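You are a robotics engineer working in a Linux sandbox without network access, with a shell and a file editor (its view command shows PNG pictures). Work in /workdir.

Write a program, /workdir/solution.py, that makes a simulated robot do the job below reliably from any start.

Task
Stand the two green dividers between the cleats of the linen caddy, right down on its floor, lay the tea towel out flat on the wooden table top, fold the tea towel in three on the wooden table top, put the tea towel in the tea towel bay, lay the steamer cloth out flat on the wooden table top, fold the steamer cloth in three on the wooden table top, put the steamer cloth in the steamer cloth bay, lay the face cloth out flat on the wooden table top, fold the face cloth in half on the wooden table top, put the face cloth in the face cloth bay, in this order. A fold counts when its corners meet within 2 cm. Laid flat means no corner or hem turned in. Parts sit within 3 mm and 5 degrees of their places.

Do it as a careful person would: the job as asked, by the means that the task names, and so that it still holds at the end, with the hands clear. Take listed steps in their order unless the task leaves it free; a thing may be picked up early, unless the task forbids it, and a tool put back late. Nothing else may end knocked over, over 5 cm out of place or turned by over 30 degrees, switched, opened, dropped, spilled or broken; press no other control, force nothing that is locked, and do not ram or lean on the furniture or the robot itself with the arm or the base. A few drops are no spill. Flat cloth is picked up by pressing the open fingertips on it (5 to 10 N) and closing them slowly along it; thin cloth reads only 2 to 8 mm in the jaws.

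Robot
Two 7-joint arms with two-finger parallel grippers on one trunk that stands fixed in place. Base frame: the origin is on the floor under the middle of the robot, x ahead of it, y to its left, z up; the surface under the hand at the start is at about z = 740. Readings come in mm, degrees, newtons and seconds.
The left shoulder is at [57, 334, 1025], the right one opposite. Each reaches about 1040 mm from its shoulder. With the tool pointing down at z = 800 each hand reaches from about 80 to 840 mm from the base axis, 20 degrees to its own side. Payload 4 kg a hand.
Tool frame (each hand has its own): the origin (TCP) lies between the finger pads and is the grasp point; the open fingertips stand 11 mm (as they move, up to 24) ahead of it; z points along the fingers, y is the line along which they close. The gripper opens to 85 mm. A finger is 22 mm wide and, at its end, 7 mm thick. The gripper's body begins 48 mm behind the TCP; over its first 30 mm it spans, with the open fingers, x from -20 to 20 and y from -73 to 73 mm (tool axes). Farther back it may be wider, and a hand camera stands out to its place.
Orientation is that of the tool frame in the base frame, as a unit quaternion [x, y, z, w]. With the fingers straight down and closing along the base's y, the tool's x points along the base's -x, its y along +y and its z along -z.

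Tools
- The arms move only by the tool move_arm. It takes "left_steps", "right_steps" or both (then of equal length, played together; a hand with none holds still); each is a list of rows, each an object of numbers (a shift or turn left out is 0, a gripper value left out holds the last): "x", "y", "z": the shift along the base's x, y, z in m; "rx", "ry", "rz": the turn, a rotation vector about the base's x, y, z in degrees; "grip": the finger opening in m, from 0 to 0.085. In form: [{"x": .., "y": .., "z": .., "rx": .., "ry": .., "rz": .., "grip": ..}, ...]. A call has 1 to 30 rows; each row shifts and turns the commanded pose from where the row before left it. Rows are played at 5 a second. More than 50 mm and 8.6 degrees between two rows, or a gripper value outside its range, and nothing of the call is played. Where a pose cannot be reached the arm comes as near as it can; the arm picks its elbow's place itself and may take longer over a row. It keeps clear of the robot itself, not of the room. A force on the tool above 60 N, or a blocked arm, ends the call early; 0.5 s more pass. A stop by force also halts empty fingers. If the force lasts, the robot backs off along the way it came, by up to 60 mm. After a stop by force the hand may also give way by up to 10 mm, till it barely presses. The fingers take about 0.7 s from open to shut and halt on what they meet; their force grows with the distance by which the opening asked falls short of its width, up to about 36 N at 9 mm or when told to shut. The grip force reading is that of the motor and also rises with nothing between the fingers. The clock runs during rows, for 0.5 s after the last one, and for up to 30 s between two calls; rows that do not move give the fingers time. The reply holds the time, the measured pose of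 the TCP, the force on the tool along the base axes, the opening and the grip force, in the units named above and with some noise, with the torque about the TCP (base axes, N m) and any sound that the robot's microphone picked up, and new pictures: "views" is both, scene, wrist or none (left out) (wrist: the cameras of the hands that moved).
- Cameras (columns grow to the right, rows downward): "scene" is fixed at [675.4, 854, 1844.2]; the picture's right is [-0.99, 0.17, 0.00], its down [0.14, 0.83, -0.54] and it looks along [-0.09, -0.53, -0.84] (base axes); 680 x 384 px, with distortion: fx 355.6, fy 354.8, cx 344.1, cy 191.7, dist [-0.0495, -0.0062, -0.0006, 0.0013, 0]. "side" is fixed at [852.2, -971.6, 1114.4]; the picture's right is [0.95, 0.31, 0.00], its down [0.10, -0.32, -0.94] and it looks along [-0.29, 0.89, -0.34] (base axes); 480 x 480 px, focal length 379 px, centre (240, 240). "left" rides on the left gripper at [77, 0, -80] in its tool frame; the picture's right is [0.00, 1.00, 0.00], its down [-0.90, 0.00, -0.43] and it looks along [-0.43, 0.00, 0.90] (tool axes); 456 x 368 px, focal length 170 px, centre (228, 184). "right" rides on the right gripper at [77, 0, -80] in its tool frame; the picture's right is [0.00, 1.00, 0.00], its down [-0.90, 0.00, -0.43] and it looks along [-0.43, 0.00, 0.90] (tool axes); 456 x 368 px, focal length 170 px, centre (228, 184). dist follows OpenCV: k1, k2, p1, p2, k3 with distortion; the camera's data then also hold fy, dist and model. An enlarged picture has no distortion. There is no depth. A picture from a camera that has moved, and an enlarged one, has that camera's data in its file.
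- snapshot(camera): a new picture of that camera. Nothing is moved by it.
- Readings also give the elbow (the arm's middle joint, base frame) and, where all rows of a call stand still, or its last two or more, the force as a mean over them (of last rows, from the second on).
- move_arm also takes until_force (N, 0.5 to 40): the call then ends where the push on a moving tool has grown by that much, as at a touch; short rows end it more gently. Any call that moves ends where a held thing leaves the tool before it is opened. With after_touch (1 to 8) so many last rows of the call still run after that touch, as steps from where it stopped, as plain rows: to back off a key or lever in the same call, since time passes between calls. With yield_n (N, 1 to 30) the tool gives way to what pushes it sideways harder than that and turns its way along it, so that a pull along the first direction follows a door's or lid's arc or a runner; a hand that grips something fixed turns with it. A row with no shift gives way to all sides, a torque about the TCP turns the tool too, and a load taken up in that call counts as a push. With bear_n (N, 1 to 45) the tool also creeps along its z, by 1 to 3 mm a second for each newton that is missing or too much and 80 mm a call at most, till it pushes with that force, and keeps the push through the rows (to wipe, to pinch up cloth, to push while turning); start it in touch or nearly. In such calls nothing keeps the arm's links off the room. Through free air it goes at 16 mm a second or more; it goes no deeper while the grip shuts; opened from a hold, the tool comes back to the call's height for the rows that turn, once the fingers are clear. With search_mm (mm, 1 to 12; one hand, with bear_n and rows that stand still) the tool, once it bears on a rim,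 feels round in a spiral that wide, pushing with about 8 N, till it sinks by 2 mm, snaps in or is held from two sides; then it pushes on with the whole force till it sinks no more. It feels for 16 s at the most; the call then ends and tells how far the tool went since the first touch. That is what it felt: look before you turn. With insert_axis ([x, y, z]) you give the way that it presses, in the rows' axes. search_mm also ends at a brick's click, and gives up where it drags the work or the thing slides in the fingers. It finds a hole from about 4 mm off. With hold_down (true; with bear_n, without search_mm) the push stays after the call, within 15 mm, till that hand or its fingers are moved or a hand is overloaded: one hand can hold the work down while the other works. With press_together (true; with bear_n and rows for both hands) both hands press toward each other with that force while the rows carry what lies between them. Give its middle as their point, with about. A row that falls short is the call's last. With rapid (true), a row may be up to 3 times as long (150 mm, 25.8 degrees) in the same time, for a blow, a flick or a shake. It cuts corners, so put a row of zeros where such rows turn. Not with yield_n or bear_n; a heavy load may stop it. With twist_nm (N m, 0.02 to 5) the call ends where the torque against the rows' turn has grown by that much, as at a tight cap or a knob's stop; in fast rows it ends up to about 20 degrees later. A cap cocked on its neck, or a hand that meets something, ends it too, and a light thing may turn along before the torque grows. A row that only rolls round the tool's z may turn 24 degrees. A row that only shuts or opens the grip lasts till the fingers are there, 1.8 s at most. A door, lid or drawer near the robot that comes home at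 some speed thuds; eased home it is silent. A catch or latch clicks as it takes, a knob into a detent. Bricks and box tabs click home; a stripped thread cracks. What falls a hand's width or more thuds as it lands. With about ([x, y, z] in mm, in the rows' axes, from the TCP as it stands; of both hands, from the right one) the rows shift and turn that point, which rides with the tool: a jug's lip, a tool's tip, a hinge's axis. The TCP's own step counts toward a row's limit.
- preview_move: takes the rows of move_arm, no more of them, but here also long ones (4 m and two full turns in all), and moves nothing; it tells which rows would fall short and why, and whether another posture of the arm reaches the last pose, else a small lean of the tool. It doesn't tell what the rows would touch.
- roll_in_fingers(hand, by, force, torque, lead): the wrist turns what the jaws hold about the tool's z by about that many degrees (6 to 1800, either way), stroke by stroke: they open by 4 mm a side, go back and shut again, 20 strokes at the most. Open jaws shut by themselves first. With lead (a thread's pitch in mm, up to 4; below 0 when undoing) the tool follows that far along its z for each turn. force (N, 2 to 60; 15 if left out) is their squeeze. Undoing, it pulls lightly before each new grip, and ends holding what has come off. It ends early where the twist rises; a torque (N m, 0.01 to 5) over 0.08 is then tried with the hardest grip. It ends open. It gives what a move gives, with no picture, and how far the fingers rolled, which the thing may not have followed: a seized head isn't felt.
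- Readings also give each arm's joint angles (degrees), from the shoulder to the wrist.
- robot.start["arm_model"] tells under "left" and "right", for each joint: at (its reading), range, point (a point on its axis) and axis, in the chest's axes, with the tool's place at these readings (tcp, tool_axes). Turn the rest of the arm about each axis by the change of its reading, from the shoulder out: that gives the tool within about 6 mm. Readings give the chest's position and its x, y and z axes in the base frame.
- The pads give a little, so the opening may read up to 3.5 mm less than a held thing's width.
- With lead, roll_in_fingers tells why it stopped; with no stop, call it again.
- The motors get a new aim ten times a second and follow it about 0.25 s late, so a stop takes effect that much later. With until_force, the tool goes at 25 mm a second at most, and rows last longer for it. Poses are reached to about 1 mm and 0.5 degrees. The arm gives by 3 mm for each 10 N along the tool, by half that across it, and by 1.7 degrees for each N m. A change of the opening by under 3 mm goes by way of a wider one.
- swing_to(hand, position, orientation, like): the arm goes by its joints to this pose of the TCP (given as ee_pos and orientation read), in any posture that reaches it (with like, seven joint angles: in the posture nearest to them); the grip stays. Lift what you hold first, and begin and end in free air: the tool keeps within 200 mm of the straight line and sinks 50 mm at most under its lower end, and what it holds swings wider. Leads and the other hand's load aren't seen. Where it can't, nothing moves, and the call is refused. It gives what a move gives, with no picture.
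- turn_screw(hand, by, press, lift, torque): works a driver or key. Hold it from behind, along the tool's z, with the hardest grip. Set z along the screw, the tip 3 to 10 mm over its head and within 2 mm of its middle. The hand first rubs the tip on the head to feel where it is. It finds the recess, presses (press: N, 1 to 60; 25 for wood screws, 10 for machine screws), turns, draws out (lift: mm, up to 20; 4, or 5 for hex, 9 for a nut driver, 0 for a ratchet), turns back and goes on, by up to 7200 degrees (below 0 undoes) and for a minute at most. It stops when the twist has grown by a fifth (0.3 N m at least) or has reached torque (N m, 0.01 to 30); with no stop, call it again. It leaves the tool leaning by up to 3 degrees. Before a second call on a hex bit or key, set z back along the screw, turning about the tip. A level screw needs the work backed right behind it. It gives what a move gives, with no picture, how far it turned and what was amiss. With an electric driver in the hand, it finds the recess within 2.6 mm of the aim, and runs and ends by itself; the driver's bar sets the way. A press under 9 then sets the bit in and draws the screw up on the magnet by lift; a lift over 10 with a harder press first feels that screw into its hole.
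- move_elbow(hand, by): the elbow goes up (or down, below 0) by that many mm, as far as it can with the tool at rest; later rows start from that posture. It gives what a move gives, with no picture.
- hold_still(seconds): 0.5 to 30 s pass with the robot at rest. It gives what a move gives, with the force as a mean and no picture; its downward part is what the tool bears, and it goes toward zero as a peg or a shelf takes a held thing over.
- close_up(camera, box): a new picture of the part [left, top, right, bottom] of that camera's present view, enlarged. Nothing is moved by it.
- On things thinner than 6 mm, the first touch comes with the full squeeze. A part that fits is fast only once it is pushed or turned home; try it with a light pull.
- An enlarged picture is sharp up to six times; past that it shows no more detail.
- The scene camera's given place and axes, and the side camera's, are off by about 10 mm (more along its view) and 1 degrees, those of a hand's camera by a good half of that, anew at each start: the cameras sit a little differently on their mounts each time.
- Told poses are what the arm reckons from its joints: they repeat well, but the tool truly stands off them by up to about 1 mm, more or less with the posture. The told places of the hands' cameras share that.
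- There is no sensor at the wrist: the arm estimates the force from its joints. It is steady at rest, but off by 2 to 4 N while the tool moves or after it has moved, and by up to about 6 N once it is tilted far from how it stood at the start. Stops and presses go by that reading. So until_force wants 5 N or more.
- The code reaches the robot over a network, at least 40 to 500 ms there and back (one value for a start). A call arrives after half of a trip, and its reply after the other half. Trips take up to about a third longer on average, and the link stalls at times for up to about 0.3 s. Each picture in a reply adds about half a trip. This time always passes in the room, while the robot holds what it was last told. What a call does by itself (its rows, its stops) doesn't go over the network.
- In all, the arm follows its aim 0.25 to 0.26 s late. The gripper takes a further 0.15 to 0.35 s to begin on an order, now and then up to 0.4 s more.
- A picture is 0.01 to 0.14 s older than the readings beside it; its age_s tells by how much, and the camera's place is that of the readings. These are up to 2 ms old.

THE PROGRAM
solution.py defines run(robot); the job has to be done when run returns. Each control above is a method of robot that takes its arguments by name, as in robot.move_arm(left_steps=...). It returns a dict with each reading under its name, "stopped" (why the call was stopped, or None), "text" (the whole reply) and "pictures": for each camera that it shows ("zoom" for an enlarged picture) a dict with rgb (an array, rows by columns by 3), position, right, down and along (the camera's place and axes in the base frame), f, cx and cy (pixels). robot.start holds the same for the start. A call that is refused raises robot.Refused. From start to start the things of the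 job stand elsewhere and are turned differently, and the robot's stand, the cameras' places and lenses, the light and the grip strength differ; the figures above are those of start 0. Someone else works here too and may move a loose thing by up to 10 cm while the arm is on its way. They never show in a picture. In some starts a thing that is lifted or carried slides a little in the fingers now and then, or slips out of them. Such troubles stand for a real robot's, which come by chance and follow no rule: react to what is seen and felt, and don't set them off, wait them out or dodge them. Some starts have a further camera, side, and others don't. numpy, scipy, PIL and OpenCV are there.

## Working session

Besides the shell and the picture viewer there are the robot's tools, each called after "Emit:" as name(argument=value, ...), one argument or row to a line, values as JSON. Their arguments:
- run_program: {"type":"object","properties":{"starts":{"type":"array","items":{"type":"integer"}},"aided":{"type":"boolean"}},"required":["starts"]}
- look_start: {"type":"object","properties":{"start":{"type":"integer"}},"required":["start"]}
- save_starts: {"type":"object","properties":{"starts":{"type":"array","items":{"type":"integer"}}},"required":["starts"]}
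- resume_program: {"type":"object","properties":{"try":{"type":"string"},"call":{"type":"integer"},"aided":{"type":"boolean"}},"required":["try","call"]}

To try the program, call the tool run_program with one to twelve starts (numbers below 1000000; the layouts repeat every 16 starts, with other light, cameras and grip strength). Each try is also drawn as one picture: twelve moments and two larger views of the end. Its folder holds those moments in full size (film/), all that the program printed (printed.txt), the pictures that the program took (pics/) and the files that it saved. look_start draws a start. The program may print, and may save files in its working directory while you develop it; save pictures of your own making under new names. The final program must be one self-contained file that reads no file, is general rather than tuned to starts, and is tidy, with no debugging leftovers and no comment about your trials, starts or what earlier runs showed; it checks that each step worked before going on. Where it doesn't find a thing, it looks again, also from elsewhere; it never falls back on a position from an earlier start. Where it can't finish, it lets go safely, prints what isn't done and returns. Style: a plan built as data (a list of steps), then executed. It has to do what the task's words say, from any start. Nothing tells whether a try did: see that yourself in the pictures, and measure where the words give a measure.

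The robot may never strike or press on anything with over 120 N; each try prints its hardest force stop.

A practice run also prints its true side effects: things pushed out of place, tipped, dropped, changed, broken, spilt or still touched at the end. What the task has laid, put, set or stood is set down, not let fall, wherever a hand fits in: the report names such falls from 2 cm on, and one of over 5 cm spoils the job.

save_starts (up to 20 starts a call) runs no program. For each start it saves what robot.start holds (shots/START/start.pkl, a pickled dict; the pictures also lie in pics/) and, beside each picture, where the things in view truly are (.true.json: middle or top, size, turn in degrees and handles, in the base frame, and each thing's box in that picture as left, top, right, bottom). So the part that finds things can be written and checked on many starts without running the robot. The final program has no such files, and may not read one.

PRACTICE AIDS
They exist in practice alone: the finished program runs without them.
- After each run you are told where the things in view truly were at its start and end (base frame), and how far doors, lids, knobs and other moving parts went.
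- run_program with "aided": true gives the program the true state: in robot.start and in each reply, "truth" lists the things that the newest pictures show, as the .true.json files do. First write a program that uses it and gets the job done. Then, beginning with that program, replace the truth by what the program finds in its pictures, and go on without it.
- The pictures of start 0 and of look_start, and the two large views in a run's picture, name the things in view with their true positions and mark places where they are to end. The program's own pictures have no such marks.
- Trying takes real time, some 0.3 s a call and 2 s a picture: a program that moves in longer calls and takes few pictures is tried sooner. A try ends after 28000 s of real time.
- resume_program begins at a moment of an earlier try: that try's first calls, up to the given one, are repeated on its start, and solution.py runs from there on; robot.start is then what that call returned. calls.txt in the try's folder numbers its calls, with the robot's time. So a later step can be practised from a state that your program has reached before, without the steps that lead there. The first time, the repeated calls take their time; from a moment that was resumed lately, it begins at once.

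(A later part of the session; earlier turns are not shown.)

```bash
cd /workdir && cat dev/p5_shape.py dev/p6_grip.py
```

```text
# ---------------------------------------------------------------- seeing cloth

# bay: where its bay lies along the caddy; overshoot: how far past its place a fold is drawn.
Cloth = namedtuple("Cloth", "name colour length width thickness layers bay bay_width overshoot")
TEA_TOWEL = Cloth("tea towel", BLUE, 380.0, 250.0, 2.0, 3, -150.0, 165.0, 6.0)
STEAMER_CLOTH = Cloth("steamer cloth", GREY, 250.0, 250.0, 2.0, 3, 3.5, 118.0, 10.0)
FACE_CLOTH = Cloth("face cloth", PINK, 240.0, 240.0, 5.0, 2, 153.5, 158.0, 15.0)
CLOTHS = (TEA_TOWEL, STEAMER_CLOTH, FACE_CLOTH)

Tip = namedtuple("Tip", "index xy inward angle")


def fabric(plan, cloth):
    """The cells of a plan that show this cloth; the tea towel's white checks are told by the blue beside them."""
    blue = morph(plan.classes == BLUE, cv2.MORPH_OPEN, 1.5 / plan.cell)
    checks = morph(blue, cv2.MORPH_DILATE, 9 / plan.cell) & np.isin(plan.classes, (BLUE, GREY))
    mask = checks if cloth.colour == BLUE else (plan.classes == cloth.colour) & ~checks
    return morph(morph(mask, cv2.MORPH_CLOSE, 1.5 / plan.cell), cv2.MORPH_OPEN, 1 / plan.cell)


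class Shape:
    """The outline of a cloth seen from above, as points a millimetre apart that run counterclockwise."""

    def __init__(self, plan, mask):
        self.plan = plan
        contour = max(cv2.findContours(np.uint8(mask), cv2.RETR_EXTERNAL, cv2.CHAIN_APPROX_NONE)[0], key=len)
        self.mask = cv2.fillPoly(np.zeros(mask.shape, np.uint8), [contour], 1) > 0
        self.area = self.mask.sum() * plan.cell ** 2
        self.centre = plan.places(self.mask).mean(0)
        ring = gaussian_filter1d(plan.xy(contour[:, 0]), 1.0, axis=0, mode="wrap")
        ring = np.vstack([ring, ring[:1]])
        run = np.r_[0, np.cumsum(np.linalg.norm(np.diff(ring, axis=0), axis=1))]
        self.outline = np.transpose([np.interp(np.arange(0, run[-1], 1.0), run, ring[:, k]) for k in (0, 1)])

    def stretch_of(self, first, last):
        return self.outline[np.arange(first, last + 1) % len(self.outline)]

    @cached_property
    def tips(self):
        """The outward bends of the outline."""
        ahead, behind = (np.roll(self.outline, shift, 0) - self.outline for shift in (-14, 14))
        bend = np.degrees(np.arctan2(behind[:, 1] * ahead[:, 0] - behind[:, 0] * ahead[:, 1], (behind * ahead).sum(1))) % 360
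        tips = []
        for k in np.flatnonzero((bend < 150) & (bend == minimum_filter1d(bend, 25, mode="wrap"))):
            sides = [self.stretch_of(k + 5, k + 20), self.stretch_of(k - 20, k - 5)[::-1]]
            ways = [unit(side[8:].mean(0) - side[:8].mean(0)) for side in sides]
            angle = (heading(ways[1]) - heading(ways[0])) % 360
            tips.append(Tip(k, self.outline[k], bearing(heading(ways[0]) + angle / 2), bend[k]))
        return tips

    @cached_property
    def frame(self):
        """The four corners, counterclockwise, at which straight lines along the outline's sides meet."""
        corners = cv2.boxPoints(cv2.minAreaRect(np.float32(self.outline))).astype(float)
        corners = corners[np.argsort([heading(corner - self.centre) for corner in corners])]
        for reach in (25, 8):
            lines = []
            for start, end in zip(corners, np.roll(corners, -1, 0)):
                way = unit(end - start)
                along, aside = ((self.outline - start) @ np.transpose([way, across(way)])).T
                side = self.outline[(np.abs(aside) < reach) & (along > 12) & (along < length(end - start) - 12)]
                line = cv2.fitLine(np.float32(side), cv2.DIST_L1, 0, 0.01, 0.01).ravel() if len(side) > 30 else np.r_[way, start]
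                lines.append(np.r_[across(line[:2]), -across(line[:2]) @ line[2:]])
            meetings = np.cross(np.roll(lines, 1, 0), lines)
            corners = meetings[:, :2] / meetings[:, 2:]
        return corners

    @cached_property
    def sides(self):
        """The length of the frame from each corner to the next."""
        return np.linalg.norm(np.roll(self.frame, -1, 0) - self.frame, axis=1)

    def size_errors(self, long, short):
        """How much longer each side of the frame is than that of a rectangle of this size."""
        return min((self.sides - size for size in ((long, short) * 2, (short, long) * 2)), key=length)

    def nearest_point(self, xy):
        return self.outline[np.argmin(np.linalg.norm(self.outline - xy, axis=1))]

    def depth(self, xy):
        """How far inside the outline each place lies; below 0 outside."""
        inside, outside = (cv2.distanceTransform(np.uint8(mask), cv2.DIST_L2, 5) for mask in (self.mask, ~self.mask))
        cells = np.clip(np.int32(np.round(self.plan.cells(xy))), 0, np.array(self.mask.shape[::-1]) - 1)
        return (inside - outside)[cells[..., 1], cells[..., 0]] * self.plan.cell


def cloth_on_table(bench, plan, cloth):
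    """The largest patch of this cloth in a plan, the caddy left out; None if there is none to speak of."""
    mask = next(blobs(fabric(plan, cloth) & ~plan.inside(bench.caddy.corners(3))), None)
    return Shape(plan, mask) if mask is not None and mask.sum() * plan.cell ** 2 > 4000 else None


def overview(bench, place, height=470.0):
    bench.travel({"left": bench.camera_over("left", place + (45, 0), height), "right": bench.rest("right")})
    return Plan(bench.view("left"), bench.low + 4, bench.high - 4, bench.z, 2.0)


def find_cloth(bench, cloth):
    """Bring the left camera over a cloth and give its shape."""
    lookouts = [bench.caddy.point(p) for p in ((40, 560), (100, 760), (150, 330), (-100, 400))]
    place = bench.places.get(cloth, lookouts[0])
    for _ in range(8):
        shape = cloth_on_table(bench, overview(bench, place), cloth)
        if shape is None and not lookouts:
            break
        if shape is None:
            place = lookouts.pop(0)
            continue
        low, high = np.maximum(shape.outline.min(0) - 45, bench.low + 4), np.minimum(shape.outline.max(0) + 45, bench.high - 4)
        if length((low + high) / 2 - place) < 75:
            view = bench.view("left", np.insert(Box((low + high) / 2, 0.0, high - low).corners(), 2, bench.z, 1))
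            shape = cloth_on_table(bench, Plan(view, low, high, bench.z + cloth.thickness, 0.8), cloth)
            if shape:
                bench.places[cloth] = shape.centre
                return shape
        place = (low + high) / 2
    raise Trouble("the %s is not to be found on the table" % cloth.name)


def bay_of(bench, cloth):
    return Box(bench.caddy.point((cloth.bay, 0)), bench.caddy.angle, (cloth.bay_width, DIVIDER_TOP[0] + 2))


def cloth_in_bay(bench, cloth):
    """Bring the right camera over a cloth's bay and give the shape of what shows of the cloth there, if any."""
    bay = bay_of(bench, cloth)
    bench.travel({"left": bench.rest("left"), "right": bench.camera_over("right", bay.point((0, 35)), 340, bay.angle + 90, 12)})
    frame, z = bay.corners(45), bench.z + CADDY_FLOOR + cloth.layers * cloth.thickness
    plan = Plan(bench.view("right", np.insert(frame, 2, z, 1)), frame.min(0), frame.max(0), z, 0.8)
    mask = max(itertools.islice(blobs(fabric(plan, cloth)), 4), key=lambda mask: (mask & plan.inside(bay.corners())).sum(), default=None)
    return Shape(plan, mask) if mask is not None and mask.sum() * plan.cell ** 2 > 6000 else None


def has_moved(bench, cloth, shape, hand, rise):
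    """Whether the camera of a hand that hovers over a cloth sees it elsewhere; rise is how high the cloth may stand."""
    view = bench.view(hand)
    plan = Plan(view, np.maximum(view.eye[:2] - 190, bench.low + 6), np.minimum(view.eye[:2] + 190, bench.high - 6), shape.plan.z, 2.0)
    wrong = 0
    for mask, sign in ((plan.classes == WOOD, 1), (fabric(plan, cloth) & ~plan.inside(bench.caddy.corners(60)), -1)):
        places = plan.places(mask)
        leeway = 8 + rise * np.linalg.norm(places - view.eye[:2], axis=1) / (view.eye[2] - bench.z - rise)
        wrong += (sign * shape.depth(places) > leeway).sum() * plan.cell ** 2
    return wrong > 500


# ---------------------------------------------------------------- holding cloth

Hold = namedtuple("Hold", "xy inward floor", defaults=(0.0,))
Bite = namedtuple("Bite", "opening tilt swivel crosswise force", defaults=(False, 9.0))
Station = namedtuple("Station", "xy z turn span", defaults=(0.0, None))
SPLAYS = (0.0, 7.0, 14.0, 22.0)


class Touch(namedtuple("Touch", "pose drift")):
    """Shut fingertips on the table; the hand moves by drift for each millimetre that they open."""

    def opened(self, opening):
        """The pose in which the lower fingertip touches the table at this opening; the fingers swing on links."""
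        slope = abs(self.pose.rot.apply([0, 1, 0])[2])
        reach = math.sqrt(57 ** 2 - (opening / 2 - 6) ** 2) - 56.7
        return Pose(self.pose.pos + at(self.drift * opening, (opening / 2 + 7) * slope + reach), self.pose.rot, float(opening))


class Finger:
    """One hand's part in a grip. The outer fingertip comes down on the hold and gathers the cloth toward the inner one."""

    def __init__(self, bench, hand, hold, yaw, bite, middle, splay):
        self.bench, self.hand, self.hold, self.yaw, self.bite = bench, hand, hold, yaw, bite
        way = bearing(yaw if bite.crosswise else yaw + 90)
        self.inward = way * np.sign(way @ hold.inward)
        self.place = hold.xy + bite.opening * self.inward
        self.offset = self.place - middle
        self.pitch = -math.copysign(splay, bearing(yaw) @ self.offset)
        touches = (Touch(pivoted(pose, tips_of(pose), at(across(self.inward), 0), -bite.tilt), -0.5 * self.inward)
                   for pose in bench.stances(hand, at(self.place, bench.z + hold.floor), yaw, level=True, pitch=self.pitch))
        self.touch = next((touch for touch in touches if bench.arms.slack(hand, touch.opened(bite.opening)) > 0), None)
        self.poses = []

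    def fits(self, shape):
        """Whether both fingertips come down on the table, clear of the caddy and of other cloths."""
        if self.touch is None or self.hold.floor > 0:
            return self.touch is not None
        places = self.place + (np.outer((-0.5, 0, 0.5), bearing(self.yaw + 90)) + self.touch.drift) * (self.bite.opening + 4)
        other = (shape.plan.sample(np.isin(shape.plan.classes, (BLUE, PINK, GREY)), places[None])[0] > 0.5) & (shape.depth(places) < -5)
        return not other.any() and all(self.bench.on_table(xy, 24) for xy in places)

    def carrying(self, station):
        offset = self.offset if station.span is None else unit(self.offset) * station.span / 2
        place = (self.hand, at(station.xy + turned(offset, station.turn), self.bench.z + station.z), self.yaw + station.turn)
        return station.z < 10 and self.bench.stance(*place, level=True, pitch=self.pitch) or self.bench.stance(*place, pitch=self.pitch)

    def strain(self, route):
        """Plan the poses for a route and give a cost for leaning and twisting the hand; None if the wrist cannot follow."""
        wide = self.touch.opened(self.bite.opening)
        self.poses = [raised(wide, 60), wide, self.touch.opened(0), *map(self.carrying, route)]
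        if any(pose is None for pose in self.poses):
            return None
        turns = [0, 0, 0] + [station.turn for station in route]
        twist = max(abs(self.yaw + turn - self.bench.arms.azimuth(self.hand, pose.pos)) for turn, pose in zip(turns, self.poses))
        first, last = (math.degrees(slant(pose.rot)) for pose in (wide, self.poses[-1]))
        return None if twist > 150 else 1.5 * first + 0.6 * last + 300 * abs(self.poses[-1].rot.apply([0, 1, 0])[2]) + 0.1 * twist

    @cached_property
    def sweep(self):
        return self.bench.arms.sweep(self.hand, self.poses)


def finger_options(bench, shape, hand, hold, bite, middle, route, splay):
    """The ways in which a hand can take a hold and follow a route, as (cost, finger)."""
    options, azimuth = [], bench.arms.azimuth(hand, hold.xy)
    swivels = {share * bite.swivel for share in (0, 0.5, -0.5, 1, -1)}
    for swivel, side in itertools.product(swivels, (0, 180) if bite.crosswise else (90, -90)):
        yaw = azimuth + wrap(heading(hold.inward) + swivel + side - azimuth)
        if abs(yaw + route[-1].turn - bench.arms.azimuth(hand, route[-1].xy)) < 170:
            finger = Finger(bench, hand, hold, yaw, bite, middle, splay)
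            if finger.fits(shape) and (strain := finger.strain(route)) is not None:
                options.append((strain + 0.8 * abs(swivel), finger))
    return options


def middle_of(holds, bite):
    """The point between the hands once they have shut on these holds."""
    return np.mean([hold.xy + bite.opening * hold.inward for hold in holds], 0)


def choose_grip(bench, shape, holds, bite, routes=None):
    """The easiest way to take these holds and follow one of the (cost, stations) routes; two hands lean apart if they must."""
    middle = middle_of(holds, bite)
    routes = routes or [(0, [Station(middle, 50)])]
    resting = {hand: bench.arms.body(hand, bench.rest(hand))[None] for hand in HANDS}
    for splay in SPLAYS[:1] if len(holds) == 1 else SPLAYS:
        grips = []
        for (route_cost, route), hands in itertools.product(routes, itertools.permutations(HANDS, len(holds))):
            leftward = (holds[0].xy - holds[-1].xy) * (1 if hands[0] == "left" else -1)
            if all(turned(unit(leftward), turn)[1] > -0.4 for turn in [0] + [station.turn for station in route]):
                options = [finger_options(bench, shape, hand, hold, bite, middle, route, splay) for hand, hold in zip(hands, holds)]
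                grips += [Grip(bench, fingers, route, route_cost + sum(costs)) for costs, fingers in (zip(*c) for c in itertools.product(*options))]
        for grip in sorted(grips, key=lambda grip: grip.cost):
            if room(*(grip.fingers[hand].sweep if hand in grip.fingers else resting[hand] for hand in HANDS)) > 8:
                return grip
        if not grips:
            break
    return None


class Grip:
    """One or two hands that pinch a cloth and take it along a route."""

    def __init__(self, bench, fingers, route, cost):
        self.bench, self.arms, self.route, self.cost = bench, bench.arms, route, cost
        self.fingers = {finger.hand: finger for finger in fingers}
        self.touches = {finger.hand: finger.touch for finger in fingers}
        self.bite = fingers[0].bite

    def hover(self, opening):
        goals = {hand: self.bench.within_reach(hand, raised(touch.opened(opening), 60, opening)) for hand, touch in self.touches.items()}
        self.bench.travel({hand: self.bench.rest(hand) for hand in HANDS} | goals)

    def stroke(self, openings, height, force, drag=(0.0, 0.0)):
        """Press the fingertips on the cloth, slide them through these openings, then drag the cloth by so much."""
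        arms = self.arms
        arms.move({hand: raised(touch.opened(openings[0]), height) for hand, touch in self.touches.items()}, 120)
        for _ in range(4):
            arms.move({hand: [Pose()] * 5 for hand in self.touches}, bear_n=force)
            if min(arms.force(hand)[2] for hand in self.touches) > 0.6 * force:
                break
        paths = {hand: [Pose(arms.aim[hand].pos + touch.opened(opening).pos - touch.opened(openings[0]).pos + (k / 50, 0, 0), None, opening)
                        for k, opening in enumerate(openings[1:], 1)] for hand, touch in self.touches.items()}
        arms.move({hand: path + [shifted(path[-1], at(drag, 0))] for hand, path in paths.items()}, 50, bear_n=force)

    def take(self, cloth, shape, rise, least=0.0):
        """Pinch the cloth, unless it has been moved; lets go again if a hand comes up empty or holds less than the least."""
        self.hover(self.bite.opening)
        if length(shape.centre - self.bench.doubted) > 4 and any(has_moved(self.bench, cloth, shape, hand, rise) for hand in self.fingers):
            self.bench.doubted = shape.centre
            raise Trouble("the %s has been moved" % cloth.name)
        self.stroke([*np.arange(self.bite.opening, 3.9, -5.0), 0.0, 0.0], 2 + 1.5 * cloth.thickness, self.bite.force)
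        for _ in range(2):
            slack = [hand for hand in self.fingers if self.arms.holds(hand) and self.arms.state[hand + "_finger_force"] < 20]
            if slack:
                self.arms.move({hand: [Pose(grip=max(self.arms.opening(hand) + 1.5, 3.5)), Pose(grip=0.0)] for hand in slack})
        self.arms.move({hand: raised(self.arms.aim[hand], 12) for hand in self.fingers}, 60)
        missed = [finger.hold.xy for hand, finger in self.fingers.items() if not self.arms.holds(hand) or self.arms.opening(hand) < least]
        self.bench.misses = self.bench.misses + missed if missed else []
        if missed:
            self.unpinch(cloth)
            raise Trouble("the fingers missed the %s" % cloth.name)

    def span(self):
        return length(np.subtract(*(tips_of(self.arms.measured(hand)) for hand in self.fingers)))

    def paths(self, stations):
        paths = {hand: [f.carrying(station) for station in stations] for hand, f in self.fingers.items()}
        return None if any(pose is None for path in paths.values() for pose in path) else paths

    def carry(self, stations, speed):
        """Go through the stations; if that fails or a hand loses its hold, put the cloth down on the table."""
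        paths = self.paths(stations)
        if not (paths and self.arms.move(paths, speed) and all(map(self.arms.holds, self.fingers))):
            self.put_down()
            raise Undone("the cloth could not be carried: %s" % (self.arms.state["stopped"] or "it slipped or was out of reach"))

    def stretch(self, station, most):
        """Draw the hands apart till the cloth is taut between them; gives the span that leaves it so."""
        paths = self.paths([station._replace(span=most)])
        if paths and most > self.span() and not self.arms.move(paths, 16, until_force=6):
            return self.span() - 5
        return self.span()

    def put_down(self):
        """Lower whatever is held to the middle of the table, the hands staying as they are to each other."""
        tips = np.mean([tips_of(self.arms.aim[hand]) for hand in self.fingers], 0)
        goal = work_area(self.bench).centre - (60, 0)
        for height in (max(tips[2], self.bench.z + 150), self.bench.z + 12):
            paths = {}
            for hand in self.fingers:
                now = self.arms.aim[hand]
                others = np.mean([tips_of(self.arms.aim[h]) for h in self.fingers], 0)
                place = at(goal + (tips_of(now) - others)[:2], height)
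                paths[hand] = self.bench.stance(hand, place, yaw_of(now)) or Pose(place - TIP * now.rot.apply(UP), now.rot)
            self.arms.move(paths, 200)
        self.let_go()

    def unpinch(self, cloth, turn=0.0, drag=(0.0, 0.0), share=1.0):
        """Undo the pinch where the hands are now, turned by so much: the fingers open on the table and draw the crease flat."""
        for hand, finger in self.fingers.items():
            now = self.arms.aim[hand]
            self.touches[hand] = Touch(raised(now, self.bench.z + finger.hold.floor - tips_of(now)[2]), -0.5 * turned(finger.inward, turn))
        self.stroke(np.arange(0, share * (self.bite.opening + 12) + 1, 6.0), 2 + cloth.thickness, 6, drag)
        self.arms.move({hand: self.bench.within_reach(hand, raised(self.arms.aim[hand], 70)) for hand in self.fingers})

    def let_go(self, way=(0.0, 0.0)):
        """Open the fingers, easing the pinched edge over along this way, and lift the hands clear."""
        now = {hand: self.arms.aim[hand] for hand in self.fingers}
        self.arms.move({hand: [Pose(grip=22.0), shifted(pose, at(way, 1)), shifted(pose, at(way, 70))] for hand, pose in now.items()}, 120)

    def smooth_down(self, way):
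        """Open the fingers a little, ease the pinched edge over along this way, press it flat and lift the hands clear."""
        now = {hand: self.arms.aim[hand] for hand in self.fingers}
        self.arms.move({hand: [Pose(grip=2 * self.arms.opening(hand) + 8), Pose(), Pose(), shifted(pose, at(way, 3))] for hand, pose in now.items()}, 60)
        self.arms.move({hand: [Pose()] * 8 for hand in now}, bear_n=6)
        self.arms.move({hand: shifted(pose, at(way, 70)) for hand, pose in now.items()}, 120)


def work_area(bench):
    """The stretch of table beside the caddy that both hands reach."""
    near, right = max(bench.low[0] + 36, 335.0), bench.caddy.corners()[:, 1].max() + 60
    return Box(np.array([near + 210, right + 135]), 0.0, (420.0, 270.0))
```

```bash
cd /workdir && cat dev/p7_cloth.py dev/p8_plan.py
```

```text
# ---------------------------------------------------------------- laying out, folding and stowing

Lay = namedtuple("Lay", "centre held wide", defaults=(False,))
Fold = namedtuple("Fold", "leading two_plies")
Fault = namedtuple("Fault", "depth xy inward corner")
AHEAD = np.array([1.0, 0.0])
STRAIGHT, CREASE_SHIFT = 8.0, 3.0
CORNER_DEPTH, SWEEP = 13.0, 3.0
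ARC = ((0.08, 0.2), (0.25, 0.38), (0.5, 0.45), (0.75, 0.38), (0.92, 0.2), (1, 0))


def descent(end, way, hang, turn, floor=0.0, drag=30.0):
    """Stations that let a cloth hanging this long down while drawing it out along a way, the fingers stopping at end."""
    return [Station(end - way * (hang + drag) * back, floor + z, turn)
            for back, z in ((1, hang + 14), (0.9, hang - 10), (0.65, 0.66 * hang), (0.15, 0.13 * hang + 4), (0, 8))]


def ascent(middle, top):
    """Stations that lift a cloth from where it was pinched and bring it to the top station."""
    return [Station(middle, min(90, 0.5 * top.z)),
            Station(middle + 0.15 * (top.xy - middle), 0.8 * top.z, top.turn / 3),
            Station(middle + 0.6 * (top.xy - middle), top.z, top.turn * 2 / 3), top]


def hang_routes(middle, body, lays):
    """Routes that lift a cloth whose body lies this way from the fingers and lay it by one of the (cost, end, way, hang) lays."""
    routes = []
    for cost, end, way, hang in lays:
        shortest = wrap(heading(-way) - heading(body))
        for turn in (shortest, shortest - math.copysign(360, shortest)):
            if abs(turn) < 215:
                down = descent(end, way, hang, turn, drag=45.0)[:-1] + [Station(end, 24, turn), Station(end - SWEEP * way, 8, turn)]
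                routes.append((cost + 0.1 * abs(turn), ascent(middle, down[0]) + down))
    return routes


def misses_at(bench, tip):
    return sum(length(xy - tip.xy) < 60 for xy in bench.misses)


def cornerness(bench, tip):
    """How likely a tip of the outline is a corner that the fingers can get."""
    return math.exp(-((tip.angle - 92) / 18) ** 2) - 0.4 * max(misses_at(bench, tip) - 1, 0)


def held_tips(bench, cloth, shape):
    """For each tip of the outline, whether the last lay held the cloth there."""
    lay = bench.last_lay.get(cloth)
    in_place = lay is not None and length(shape.centre - lay.centre) < 130
    return [in_place and min(length(tip.xy - xy) for xy in lay.held) < 45 for tip in shape.tips]


def corner_opening(cloth):
    """The opening of the fingers that raises a ridge in a corner; stiffer cloth needs more."""
    return 29 + 4 * cloth.thickness


def corner_holds(bench, cloth, tips):
    """The holds and the bite that raise a ridge across these tips; a wider bite where the fingers have come up empty."""
    misses = min(max(misses_at(bench, tip) for tip in tips), 3)
    holds = [Hold(tip.xy + tip.inward * CORNER_DEPTH, tip.inward) for tip in tips]
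    return holds, Bite(corner_opening(cloth) * (1 + misses / 6), 0.0, 24)


def inset(cloth):
    """How far from its corner a cloth is held."""
    return CORNER_DEPTH + corner_opening(cloth)


def firm_hold(cloth):
    """The least opening that a hold on two plies reads; a single ply slips out."""
    return 0.65 * cloth.thickness


def diagonal(cloth):
    """How far the cloth hangs below fingers that hold one corner."""
    return math.hypot(cloth.length, cloth.width) - inset(cloth)


def hem_candidates(bench, cloth, shape, stuck):
    """Pairs of tips by which the cloth is likely to fall open, as (score, first, second), the best first."""
    held, pairs = held_tips(bench, cloth, shape), []
    wide = any(held) and bench.last_lay[cloth].wide
    for (i, a), (j, b) in itertools.permutations(enumerate(shape.tips), 2):
        chord, run = length(b.xy - a.xy), (b.index - a.index) % len(shape.outline)
        if 140 < chord < max(cloth.length + 10, 295) and run < min(1.9 * chord, len(shape.outline) / 2):
            inward = across(unit(b.xy - a.xy))
            bulge = ((a.xy - shape.stretch_of(a.index, a.index + run)) @ inward).max() / chord
            behind = ((shape.outline - a.xy) @ inward).max() / cloth.length
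            whole = max(math.exp(-((run - side) / 25) ** 2) for side in (cloth.width, cloth.length))
            score = 2.1 * (cornerness(bench, a) + cornerness(bench, b)) + 1.6 * whole + 3 * behind + 1.5 * min(chord / cloth.width, 1)
            score -= 4.2 * bulge + 2 * (run / chord - 1) + (chord > cloth.length + 8)
            score -= 2 * (held[i] and held[j]) + (2 if stuck else 0.3) * (held[i] + held[j])
            score += (4.5 if stuck else 2.8) * (wide and held[i] != held[j])
            pairs.append((score, i, j))
    return sorted(pairs, reverse=True)


def lay_down(bench, cloth, grip, stations, hang):
    """Draw the hanging cloth out along the stations, undo the pinch, and note where the held tips are."""
    grip.carry(stations, 200)
    end, way = stations[-1], unit(stations[-1].xy - stations[0].xy)
    drag = (SWEEP + 8) * way
    held = [tips_of(bench.arms.aim[hand])[:2] - inset(cloth) * turned(finger.inward, end.turn) + drag for hand, finger in grip.fingers.items()]
    grip.unpinch(cloth, end.turn, drag)
    bench.places[cloth] = end.xy - way * (hang / 2 - 20)
    bench.last_lay[cloth] = Lay(bench.places[cloth], held, (end.span or 0) > cloth.width + 40)


def lane(bench, cloth):
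    """The lay that draws a cloth out along the work area by one tip."""
    return 0, work_area(bench).point((diagonal(cloth) / 2 + 6, 0)), AHEAD, diagonal(cloth)


def hem_lays(bench, cloth, margin):
    """The lays that draw a cloth out along the work area, held this far from a hem."""
    area, hang = work_area(bench), cloth.length - margin
    near = area.point((-0.15 * area.size[0] - 0.35 * cloth.length, 0))
    return [(0, near + (margin + 14) * AHEAD, -AHEAD, hang), (10, near + hang * AHEAD, AHEAD, hang)]


def hang_by_tip(bench, cloth, shape, lays=None):
    """Lift the cloth by its likeliest corner and draw it out; its lowest point, a corner, trails."""
    scores = [100 * cornerness(bench, tip) + 0.5 * length(tip.xy - shape.centre) - 90 * held
              for tip, held in zip(shape.tips, held_tips(bench, cloth, shape))]
    best, grip = -math.inf, None
    for k in np.argsort(scores)[::-1]:
        if scores[k] > best:
            (hold,), bite = corner_holds(bench, cloth, [shape.tips[k]])
            routes = [(cost + abs(skew) / 2, route) for skew in (0, 40, -40)
                      for cost, route in hang_routes(middle_of([hold], bite), turned(hold.inward, skew), lays or [lane(bench, cloth)])]
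            option = choose_grip(bench, shape, [hold], bite, routes)
            if option and scores[k] - option.cost > best:
                best, grip = scores[k] - option.cost, option
    if grip is None:
        raise Trouble("no tip of the %s is in reach" % cloth.name)
    grip.take(cloth, shape, 45, firm_hold(cloth))
    grip.carry(grip.route[:4], 250)
    lay_down(bench, cloth, grip, grip.route[4:], diagonal(cloth))
    return True


def hang_by_hem(bench, cloth, shape):
    """Lift the cloth by two tips, draw the edge between them taut and lay the cloth out; False if no such edge is in reach."""
    history, margin = bench.history[cloth], 0.7 * inset(cloth)
    stuck = bool(history) and shape.area < 1.06 * history[-1][1].area and not is_spread(shape, cloth, 30)
    best, grip = 2.0, None
    for score, i, j in hem_candidates(bench, cloth, shape, stuck)[:5]:
        if score > best + 0.4:
            holds, bite = corner_holds(bench, cloth, [shape.tips[i], shape.tips[j]])
            routes = hang_routes(middle_of(holds, bite), across(unit(holds[1].xy - holds[0].xy)), hem_lays(bench, cloth, margin))
            option = choose_grip(bench, shape, holds, bite, routes)
            if option and score - option.cost / 120 > best:
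                best, grip = score - option.cost / 120, option
    if grip is None:
        return False
    grip.take(cloth, shape, 35, firm_hold(cloth))
    grip.carry(grip.route[:4], 250)
    span = grip.stretch(grip.route[3], cloth.length - 2 * margin + 25)
    aside = np.array([0.0, max(span + 2 * margin + 10 - work_area(bench).size[1], 0) / 2])
    down = [station._replace(xy=station.xy + aside, span=span) for station in grip.route[4:]]
    lay_down(bench, cloth, grip, down if grip.paths(down) else grip.route[4:], cloth.length - margin)
    return True


def turned_in(shape):
    """Where the outline falls short of its frame, the deepest place first."""
    faults = []
    for k, corner in enumerate(shape.frame):
        way, back = (unit(shape.frame[(k + step) % 4] - corner) for step in (1, -1))
        inward = unit(way + back)
        faults.append(Fault(((shape.outline - corner) @ inward).min(), corner, inward, True))
        side = corner + np.outer(np.arange(35, shape.sides[k] - 35, 5), way)
        if len(side):
            depths = -shape.depth(side)
            faults.append(Fault(depths.max(), side[depths.argmax()], across(way), False))
    return sorted(faults, key=lambda fault: -fault.depth)


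def is_spread(shape, cloth, leeway):
    return np.abs(shape.size_errors(cloth.length, cloth.width)).max() < leeway and shape.area > (1 - leeway / 200) * cloth.length * cloth.width


def is_flat(shape, cloth):
    return is_spread(shape, cloth, 12) and turned_in(shape)[0].depth < STRAIGHT


def stroke_out(bench, cloth, shape, fault):
    """Pin the cloth with one finger and stroke what is turned up outward with the other."""
    grip = choose_grip(bench, shape, [Hold(fault.xy - 6 * fault.inward, fault.inward)], Bite(min(2 * fault.depth + 26, 84.0), -1.5, 20))
    if grip:
        grip.hover(0.0)
        grip.stroke(np.linspace(0, grip.bite.opening, round(grip.bite.opening / 6)), 1 + cloth.thickness, 6)
        bench.arms.go({hand: bench.within_reach(hand, raised(bench.arms.aim[hand], 60)) for hand in grip.fingers})
    return bool(grip)


def pinch_out(bench, cloth, shape, fault):
    """Pinch a ridge into a curled corner, which straightens it, and draw that flat again."""
    hold, bite = Hold(fault.xy + 9 * fault.inward, fault.inward), Bite(38.0, 0.0, 12, crosswise=True, force=7.0)
    grip = fault.corner and fault.depth < 18 and choose_grip(bench, shape, [hold], bite)
    if grip:
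        grip.take(cloth, shape, 15)
        grip.unpinch(cloth)
    return bool(grip)


def mend(bench, cloth, shape, tried, leeway):
    """Work on the worst fault of a cloth that is spread out, in a way not yet tried there in vain; False if there is none."""
    fault = turned_in(shape)[0]
    if is_spread(shape, cloth, leeway) and STRAIGHT <= fault.depth < 36 and len(tried) < 6:
        for remedy in (pinch_out, stroke_out):
            here = [(used, old.depth) for used, old in tried if length(fault.xy - old.xy) < 45]
            if remedy not in [used for used, _ in here] or fault.depth < min(depth for _, depth in here) - 3:
                tried.append((remedy, fault))
                if remedy(bench, cloth, shape, fault):
                    return True
    return False


def turn_over(bench, cloth, shape):
    """Lay a spread cloth on its other face, so that what is tucked under comes up; the hem it is held by stays turned for now."""
    fault, bite, grips = turned_in(shape)[0], Bite(corner_opening(cloth), 0.0, 0), []
    strip = CORNER_DEPTH + bite.opening / 2
    for k in np.flatnonzero(shape.sides < cloth.width + 30):
        a, b = np.roll(shape.frame, -k, 0)[:2]
        along = unit(b - a)
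        if (fault.xy - a) @ across(along) > 60:
            holds = [Hold(corner + side * 18 * along + CORNER_DEPTH * across(along), across(along)) for corner, side in ((a, 1), (b, -1))]
            lays = [(cost, end + strip * way, way, hang) for cost, end, way, hang in hem_lays(bench, cloth, inset(cloth))]
            grips.append(choose_grip(bench, shape, holds, bite, hang_routes(middle_of(holds, bite), -across(along), lays)))
    grip = min(filter(None, grips), key=lambda grip: grip.cost, default=None)
    if grip is None:
        return False
    grip.take(cloth, shape, 15)
    grip.carry(grip.route, 200)
    way, held = unit(grip.route[-1].xy - grip.route[4].xy), [tips_of(bench.arms.aim[hand])[:2] for hand in HANDS]
    bench.places[cloth] = grip.route[-1].xy - way * (cloth.length - strip) / 2
    bench.last_lay[cloth] = Lay(bench.places[cloth], held)
    grip.let_go(4 * way)
    return True


def next_moves(cloth, shape, history):
    """The ways to go on with a cloth that is not flat, the most promising first; history holds the last (move, shape before it)."""
    moves, areas = [move for move, _ in history], [before.area for _, before in history] + [shape.area]
    depth = turned_in(shape)[0].depth if is_spread(shape, cloth, 20) else 0
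    relaid = moves[-1:] == [hang_by_hem] and is_spread(history[-1][1], cloth, 20)
    if turn_over not in moves[-2:] and STRAIGHT <= depth < (99 if relaid else 36):
        return turn_over, hang_by_hem, hang_by_tip
    stalled = moves[-4:] == [hang_by_hem] * 4 and max(areas[-3:]) < 1.04 * max(areas[-5:-3]) and not is_spread(shape, cloth, 30)
    return (hang_by_tip,) if stalled else (hang_by_hem, hang_by_tip)


def take_out(bench, cloth):
    """Lift a cloth that lies badly in its bay back onto the table."""
    shape, bay = cloth_in_bay(bench, cloth), bay_of(bench, cloth)
    if shape is None:
        return
    spots = bay.point([(aside * (cloth.bay_width / 2 - 35), along) for aside in (-1, 0, 1) for along in range(-90, 91, 10)])
    spot, way = spots[np.argmax(shape.depth(spots))], across(bearing(bay.angle))
    hold = Hold(spot - 22 * way, way, CADDY_FLOOR)
    down = descent(*lane(bench, cloth)[1:], 0.0)
    grip = choose_grip(bench, shape, [hold], Bite(44.0, 0.0, 0), [(0, [Station(spot, down[0].z)] + down)])
    if grip is None:
        raise Trouble("the %s is out of reach in the caddy" % cloth.name)
    bench.doubted = shape.centre
    grip.take(cloth, shape, 20)
    grip.carry(grip.route, 200)
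    grip.let_go()


def make_room(bench, cloth):
    """Have this cloth on the table, and move the others out of the work area, each to the freest lane."""
    area = work_area(bench)
    for _ in range(5):
        plan = overview(bench, bench.caddy.point((40, 560)), 500)
        shapes = {c: shape for c in CLOTHS[CLOTHS.index(cloth):] if (shape := cloth_on_table(bench, plan, c))}
        bench.places.update({c: shape.centre for c, shape in shapes.items()})
        in_the_way = [c for c in shapes if c is not cloth and area.holds(plan.places(shapes[c].mask), 20).sum() * plan.cell ** 2 > 800]
        if not in_the_way:
            return None if cloth in shapes else take_out(bench, cloth)
        other, lays = in_the_way[0], []
        taken = sum(shape.mask for c, shape in shapes.items() if c is not other)
        for y in np.arange(bench.high[1] - 110, area.centre[1] + 270, -30):
            end = np.array([bench.low[0] + 70 + diagonal(other), y])
            track = end - np.array([(0, 0), (0.7, 0.36), (1, 0), (0.7, -0.36)]) * diagonal(other)
            lays.append(((taken * plan.inside(track)).sum() * plan.cell ** 2 / 100, end, AHEAD, diagonal(other)))
        hang_by_tip(bench, other, find_cloth(bench, other), sorted(lays, key=lambda lay: lay[0])[:2])
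    raise Trouble("there is no room on the table")


def lay_flat(bench, cloth):
    """Hang and draw out the cloth, by one tip or by a hem, and mend it, till it lies flat where it can be folded."""
    make_room(bench, cloth)
    tried, history = [], bench.history.setdefault(cloth, [])
    for _ in range(24):
        shape = find_cloth(bench, cloth)
        if is_flat(shape, cloth) and folding_grip(bench, cloth, shape):
            history.clear()
            return
        if not mend(bench, cloth, shape, tried, 50 if history and history[-1][0] is turn_over else 20):
            move = next(move for move in next_moves(cloth, shape, history) if move(bench, cloth, shape))
            history.append((move, shape))
            tried.clear()
    raise Trouble("the %s would not lie flat" % cloth.name)


def folding_grip(bench, cloth, shape):
    """The easiest grip that folds a flat cloth so that it can then be stowed, with the way it draws; None if there is none."""
    bite, grips = Bite(36.0 + 2 * cloth.thickness, 0.0, 0), []
    for k in range(4):
        a, b, c, d = np.roll(shape.frame, -k, 0)
        way, run = unit(c + d - a - b), length(c + d - a - b) / 2
        if run > cloth.length - 30:
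            aside, ridge, width = 14 * unit(b - a), bite.opening / 2, run / cloth.layers + 6
            holds = [Hold(start + (end - start) / cloth.layers + side * aside - (ridge + CREASE_SHIFT) * way, way) for start, end, side in ((a, d, 1), (b, c, -1))]
            middle = middle_of(holds, bite)
            if cloth.layers == 3:
                travel = (c + d) / 2 + (cloth.overshoot - ridge) * way - middle
                route = [Station(middle + share * travel, 8 + rise * length(travel)) for share, rise in ARC]
                edge = d - width * way, c - width * way
            else:
                end = middle + way * (run / 2 - 2 * ridge + cloth.overshoot)
                route = [Station(middle - ridge * way, run / 4)] + descent(end, way, run / 2 - ridge, 0.0, cloth.thickness, 45.0)
                edge = c + (cloth.overshoot - ridge) * way, d + (cloth.overshoot - ridge) * way
            grip = choose_grip(bench, shape, holds, bite, [(0, route)])
            later = grip and stowing_grip(bench, cloth, shape, *edge, width)
            if later:
                grips.append((grip.cost + later.cost, k, grip, way))
    return min(grips)[2:] if grips else None


def fold(bench, cloth):
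    """Pinch a crease across the cloth and draw it over: from a third to the far hem, or from the middle till both halves trail."""
    shape = find_cloth(bench, cloth)
    choice = is_flat(shape, cloth) and folding_grip(bench, cloth, shape)
    if not choice:
        raise Undone("the %s no longer lies flat within reach" % cloth.name)
    grip, way = choice
    grip.take(cloth, shape, 8)
    bench.folds[cloth] = Fold(-way if cloth.layers == 3 else way, min(map(bench.arms.opening, HANDS)))
    grip.carry(grip.route, 120)
    grip.let_go(0.43 * grip.bite.opening * way)
    bench.places[cloth] = grip.route[-1].xy - way * cloth.length / cloth.layers / 2
    if not is_folded(find_cloth(bench, cloth), cloth):
        raise Undone("the corners of the %s do not meet" % cloth.name)


def is_folded(shape, cloth):
    width = cloth.length / cloth.layers
    errors = shape.size_errors(cloth.width, width)
    return (-25 if cloth.layers == 3 else -45) < errors.min() and errors.max() < 20 and shape.area < (cloth.width + 12) * (width + 20)


def stowing_grip(bench, cloth, shape, a, b, width):
    """The grip that takes a folded cloth by its edge from a to b and draws it over a wall into its bay, so that all layers trail."""
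    along, bay = unit(b - a), bay_of(bench, cloth)
    holds = [Hold(corner + side * 25 * along - 8 * across(along), across(along)) for corner, side in ((a, 1), (b, -1))]
    bite = Bite(48.0, 8.0, 0, force=7.0)
    middle, hang, routes = middle_of(holds, bite), width - 32, []
    top = CADDY_FLOOR + DIVIDER_HEIGHT
    for side in (-1, 1):
        way = side * bearing(bay.angle)
        turn, wall = wrap(heading(-way) - heading(across(along))), bay.centre - way * cloth.bay_width / 2
        up = [Station(middle + across(along) * hang * share, z, turn * turning)
              for share, z, turning in ((0.15, 0.6 * hang, 0), (0.45, top + hang + 30, 0), (0.45, top + hang + 30, 0.5))]
        down = [Station(wall + way * run, z, turn) for run, z in ((-26, top + hang + 30), (-26, top + hang - 20), (0.45 * hang, top + 0.5 * hang),
                                                                  (0.9 * hang, CADDY_FLOOR + 0.35 * hang), ((cloth.bay_width - width) / 2 + hang, CADDY_FLOOR + 9))]
        routes.append((0.3 * abs(turn), up + down))
    return choose_grip(bench, shape, holds, bite, routes)


def stow(bench, cloth):
    """Pinch all layers at the edge where the top one would else fall open, carry the cloth hanging and lay it into its bay."""
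    bench.search_caddy(SEATED_DIVIDERS)
    shape = find_cloth(bench, cloth)
    edge = np.argmax((shape.frame + np.roll(shape.frame, -1, 0)) @ bench.folds[cloth].leading)
    grip = is_folded(shape, cloth) and stowing_grip(bench, cloth, shape, *np.roll(shape.frame, -edge, 0)[:2], shape.sides.min())
    if not grip:
        raise Undone("the %s no longer lies folded within reach" % cloth.name)
    retried = bool(bench.misses)
    grip.take(cloth, shape, 22)
    if min(map(bench.arms.opening, HANDS)) < min(bench.folds[cloth].two_plies, 2.4) + 0.5:
        grip.unpinch(cloth, share=0.5)
        bench.misses = [] if retried else [shape.centre]
        raise (Undone if retried else Trouble)("the fingers got only the top layer of the %s" % cloth.name)
    grip.carry(grip.route[:4], 150)
    grip.carry(grip.route[4:], 80)
    grip.smooth_down(16 * unit(grip.route[-1].xy - grip.route[-2].xy))
    shape = cloth_in_bay(bench, cloth)
    if not (shape and is_folded(shape, cloth) and bay_of(bench, cloth).holds(shape.outline, 6).all()):
        raise Undone("the %s does not lie folded in its bay" % cloth.name)


# ---------------------------------------------------------------- the plan

Step = namedtuple("Step", "words action subject tries")

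PLAN = [
    Step("find the table and the caddy", Bench.survey, (), 3),
    Step("stand a divider between the far cleats", seat_divider, ("far",), 8),
    Step("stand a divider between the near cleats", seat_divider, ("near",), 8),
    Step("lay the tea towel out flat", lay_flat, (TEA_TOWEL,), 40),
    Step("fold the tea towel in three", fold, (TEA_TOWEL,), 6),
    Step("put the tea towel in its bay", stow, (TEA_TOWEL,), 6),
    Step("lay the steamer cloth out flat", lay_flat, (STEAMER_CLOTH,), 40),
    Step("fold the steamer cloth in three", fold, (STEAMER_CLOTH,), 6),
    Step("put the steamer cloth in its bay", stow, (STEAMER_CLOTH,), 6),
    Step("lay the face cloth out flat", lay_flat, (FACE_CLOTH,), 40),
    Step("fold the face cloth in half", fold, (FACE_CLOTH,), 6),
    Step("put the face cloth in its bay", stow, (FACE_CLOTH,), 6),
]


def run(robot):
    bench, failures, index = Bench(robot), Counter(), 0
    while index < len(PLAN) and failures[index] < PLAN[index].tries:
        step = PLAN[index]
        try:
            step.action(bench, *step.subject)
            index += 1
        except (Trouble, robot.Refused) as trouble:
            print("%s: %s" % (step.words, trouble))
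            failures[index] += 1
            bench.free_hands()
            if isinstance(trouble, Undone):
                index = [other.subject for other in PLAN].index(step.subject)
    bench.free_hands()
    for step in PLAN[index:]:
        print("not done:", step.words)
```

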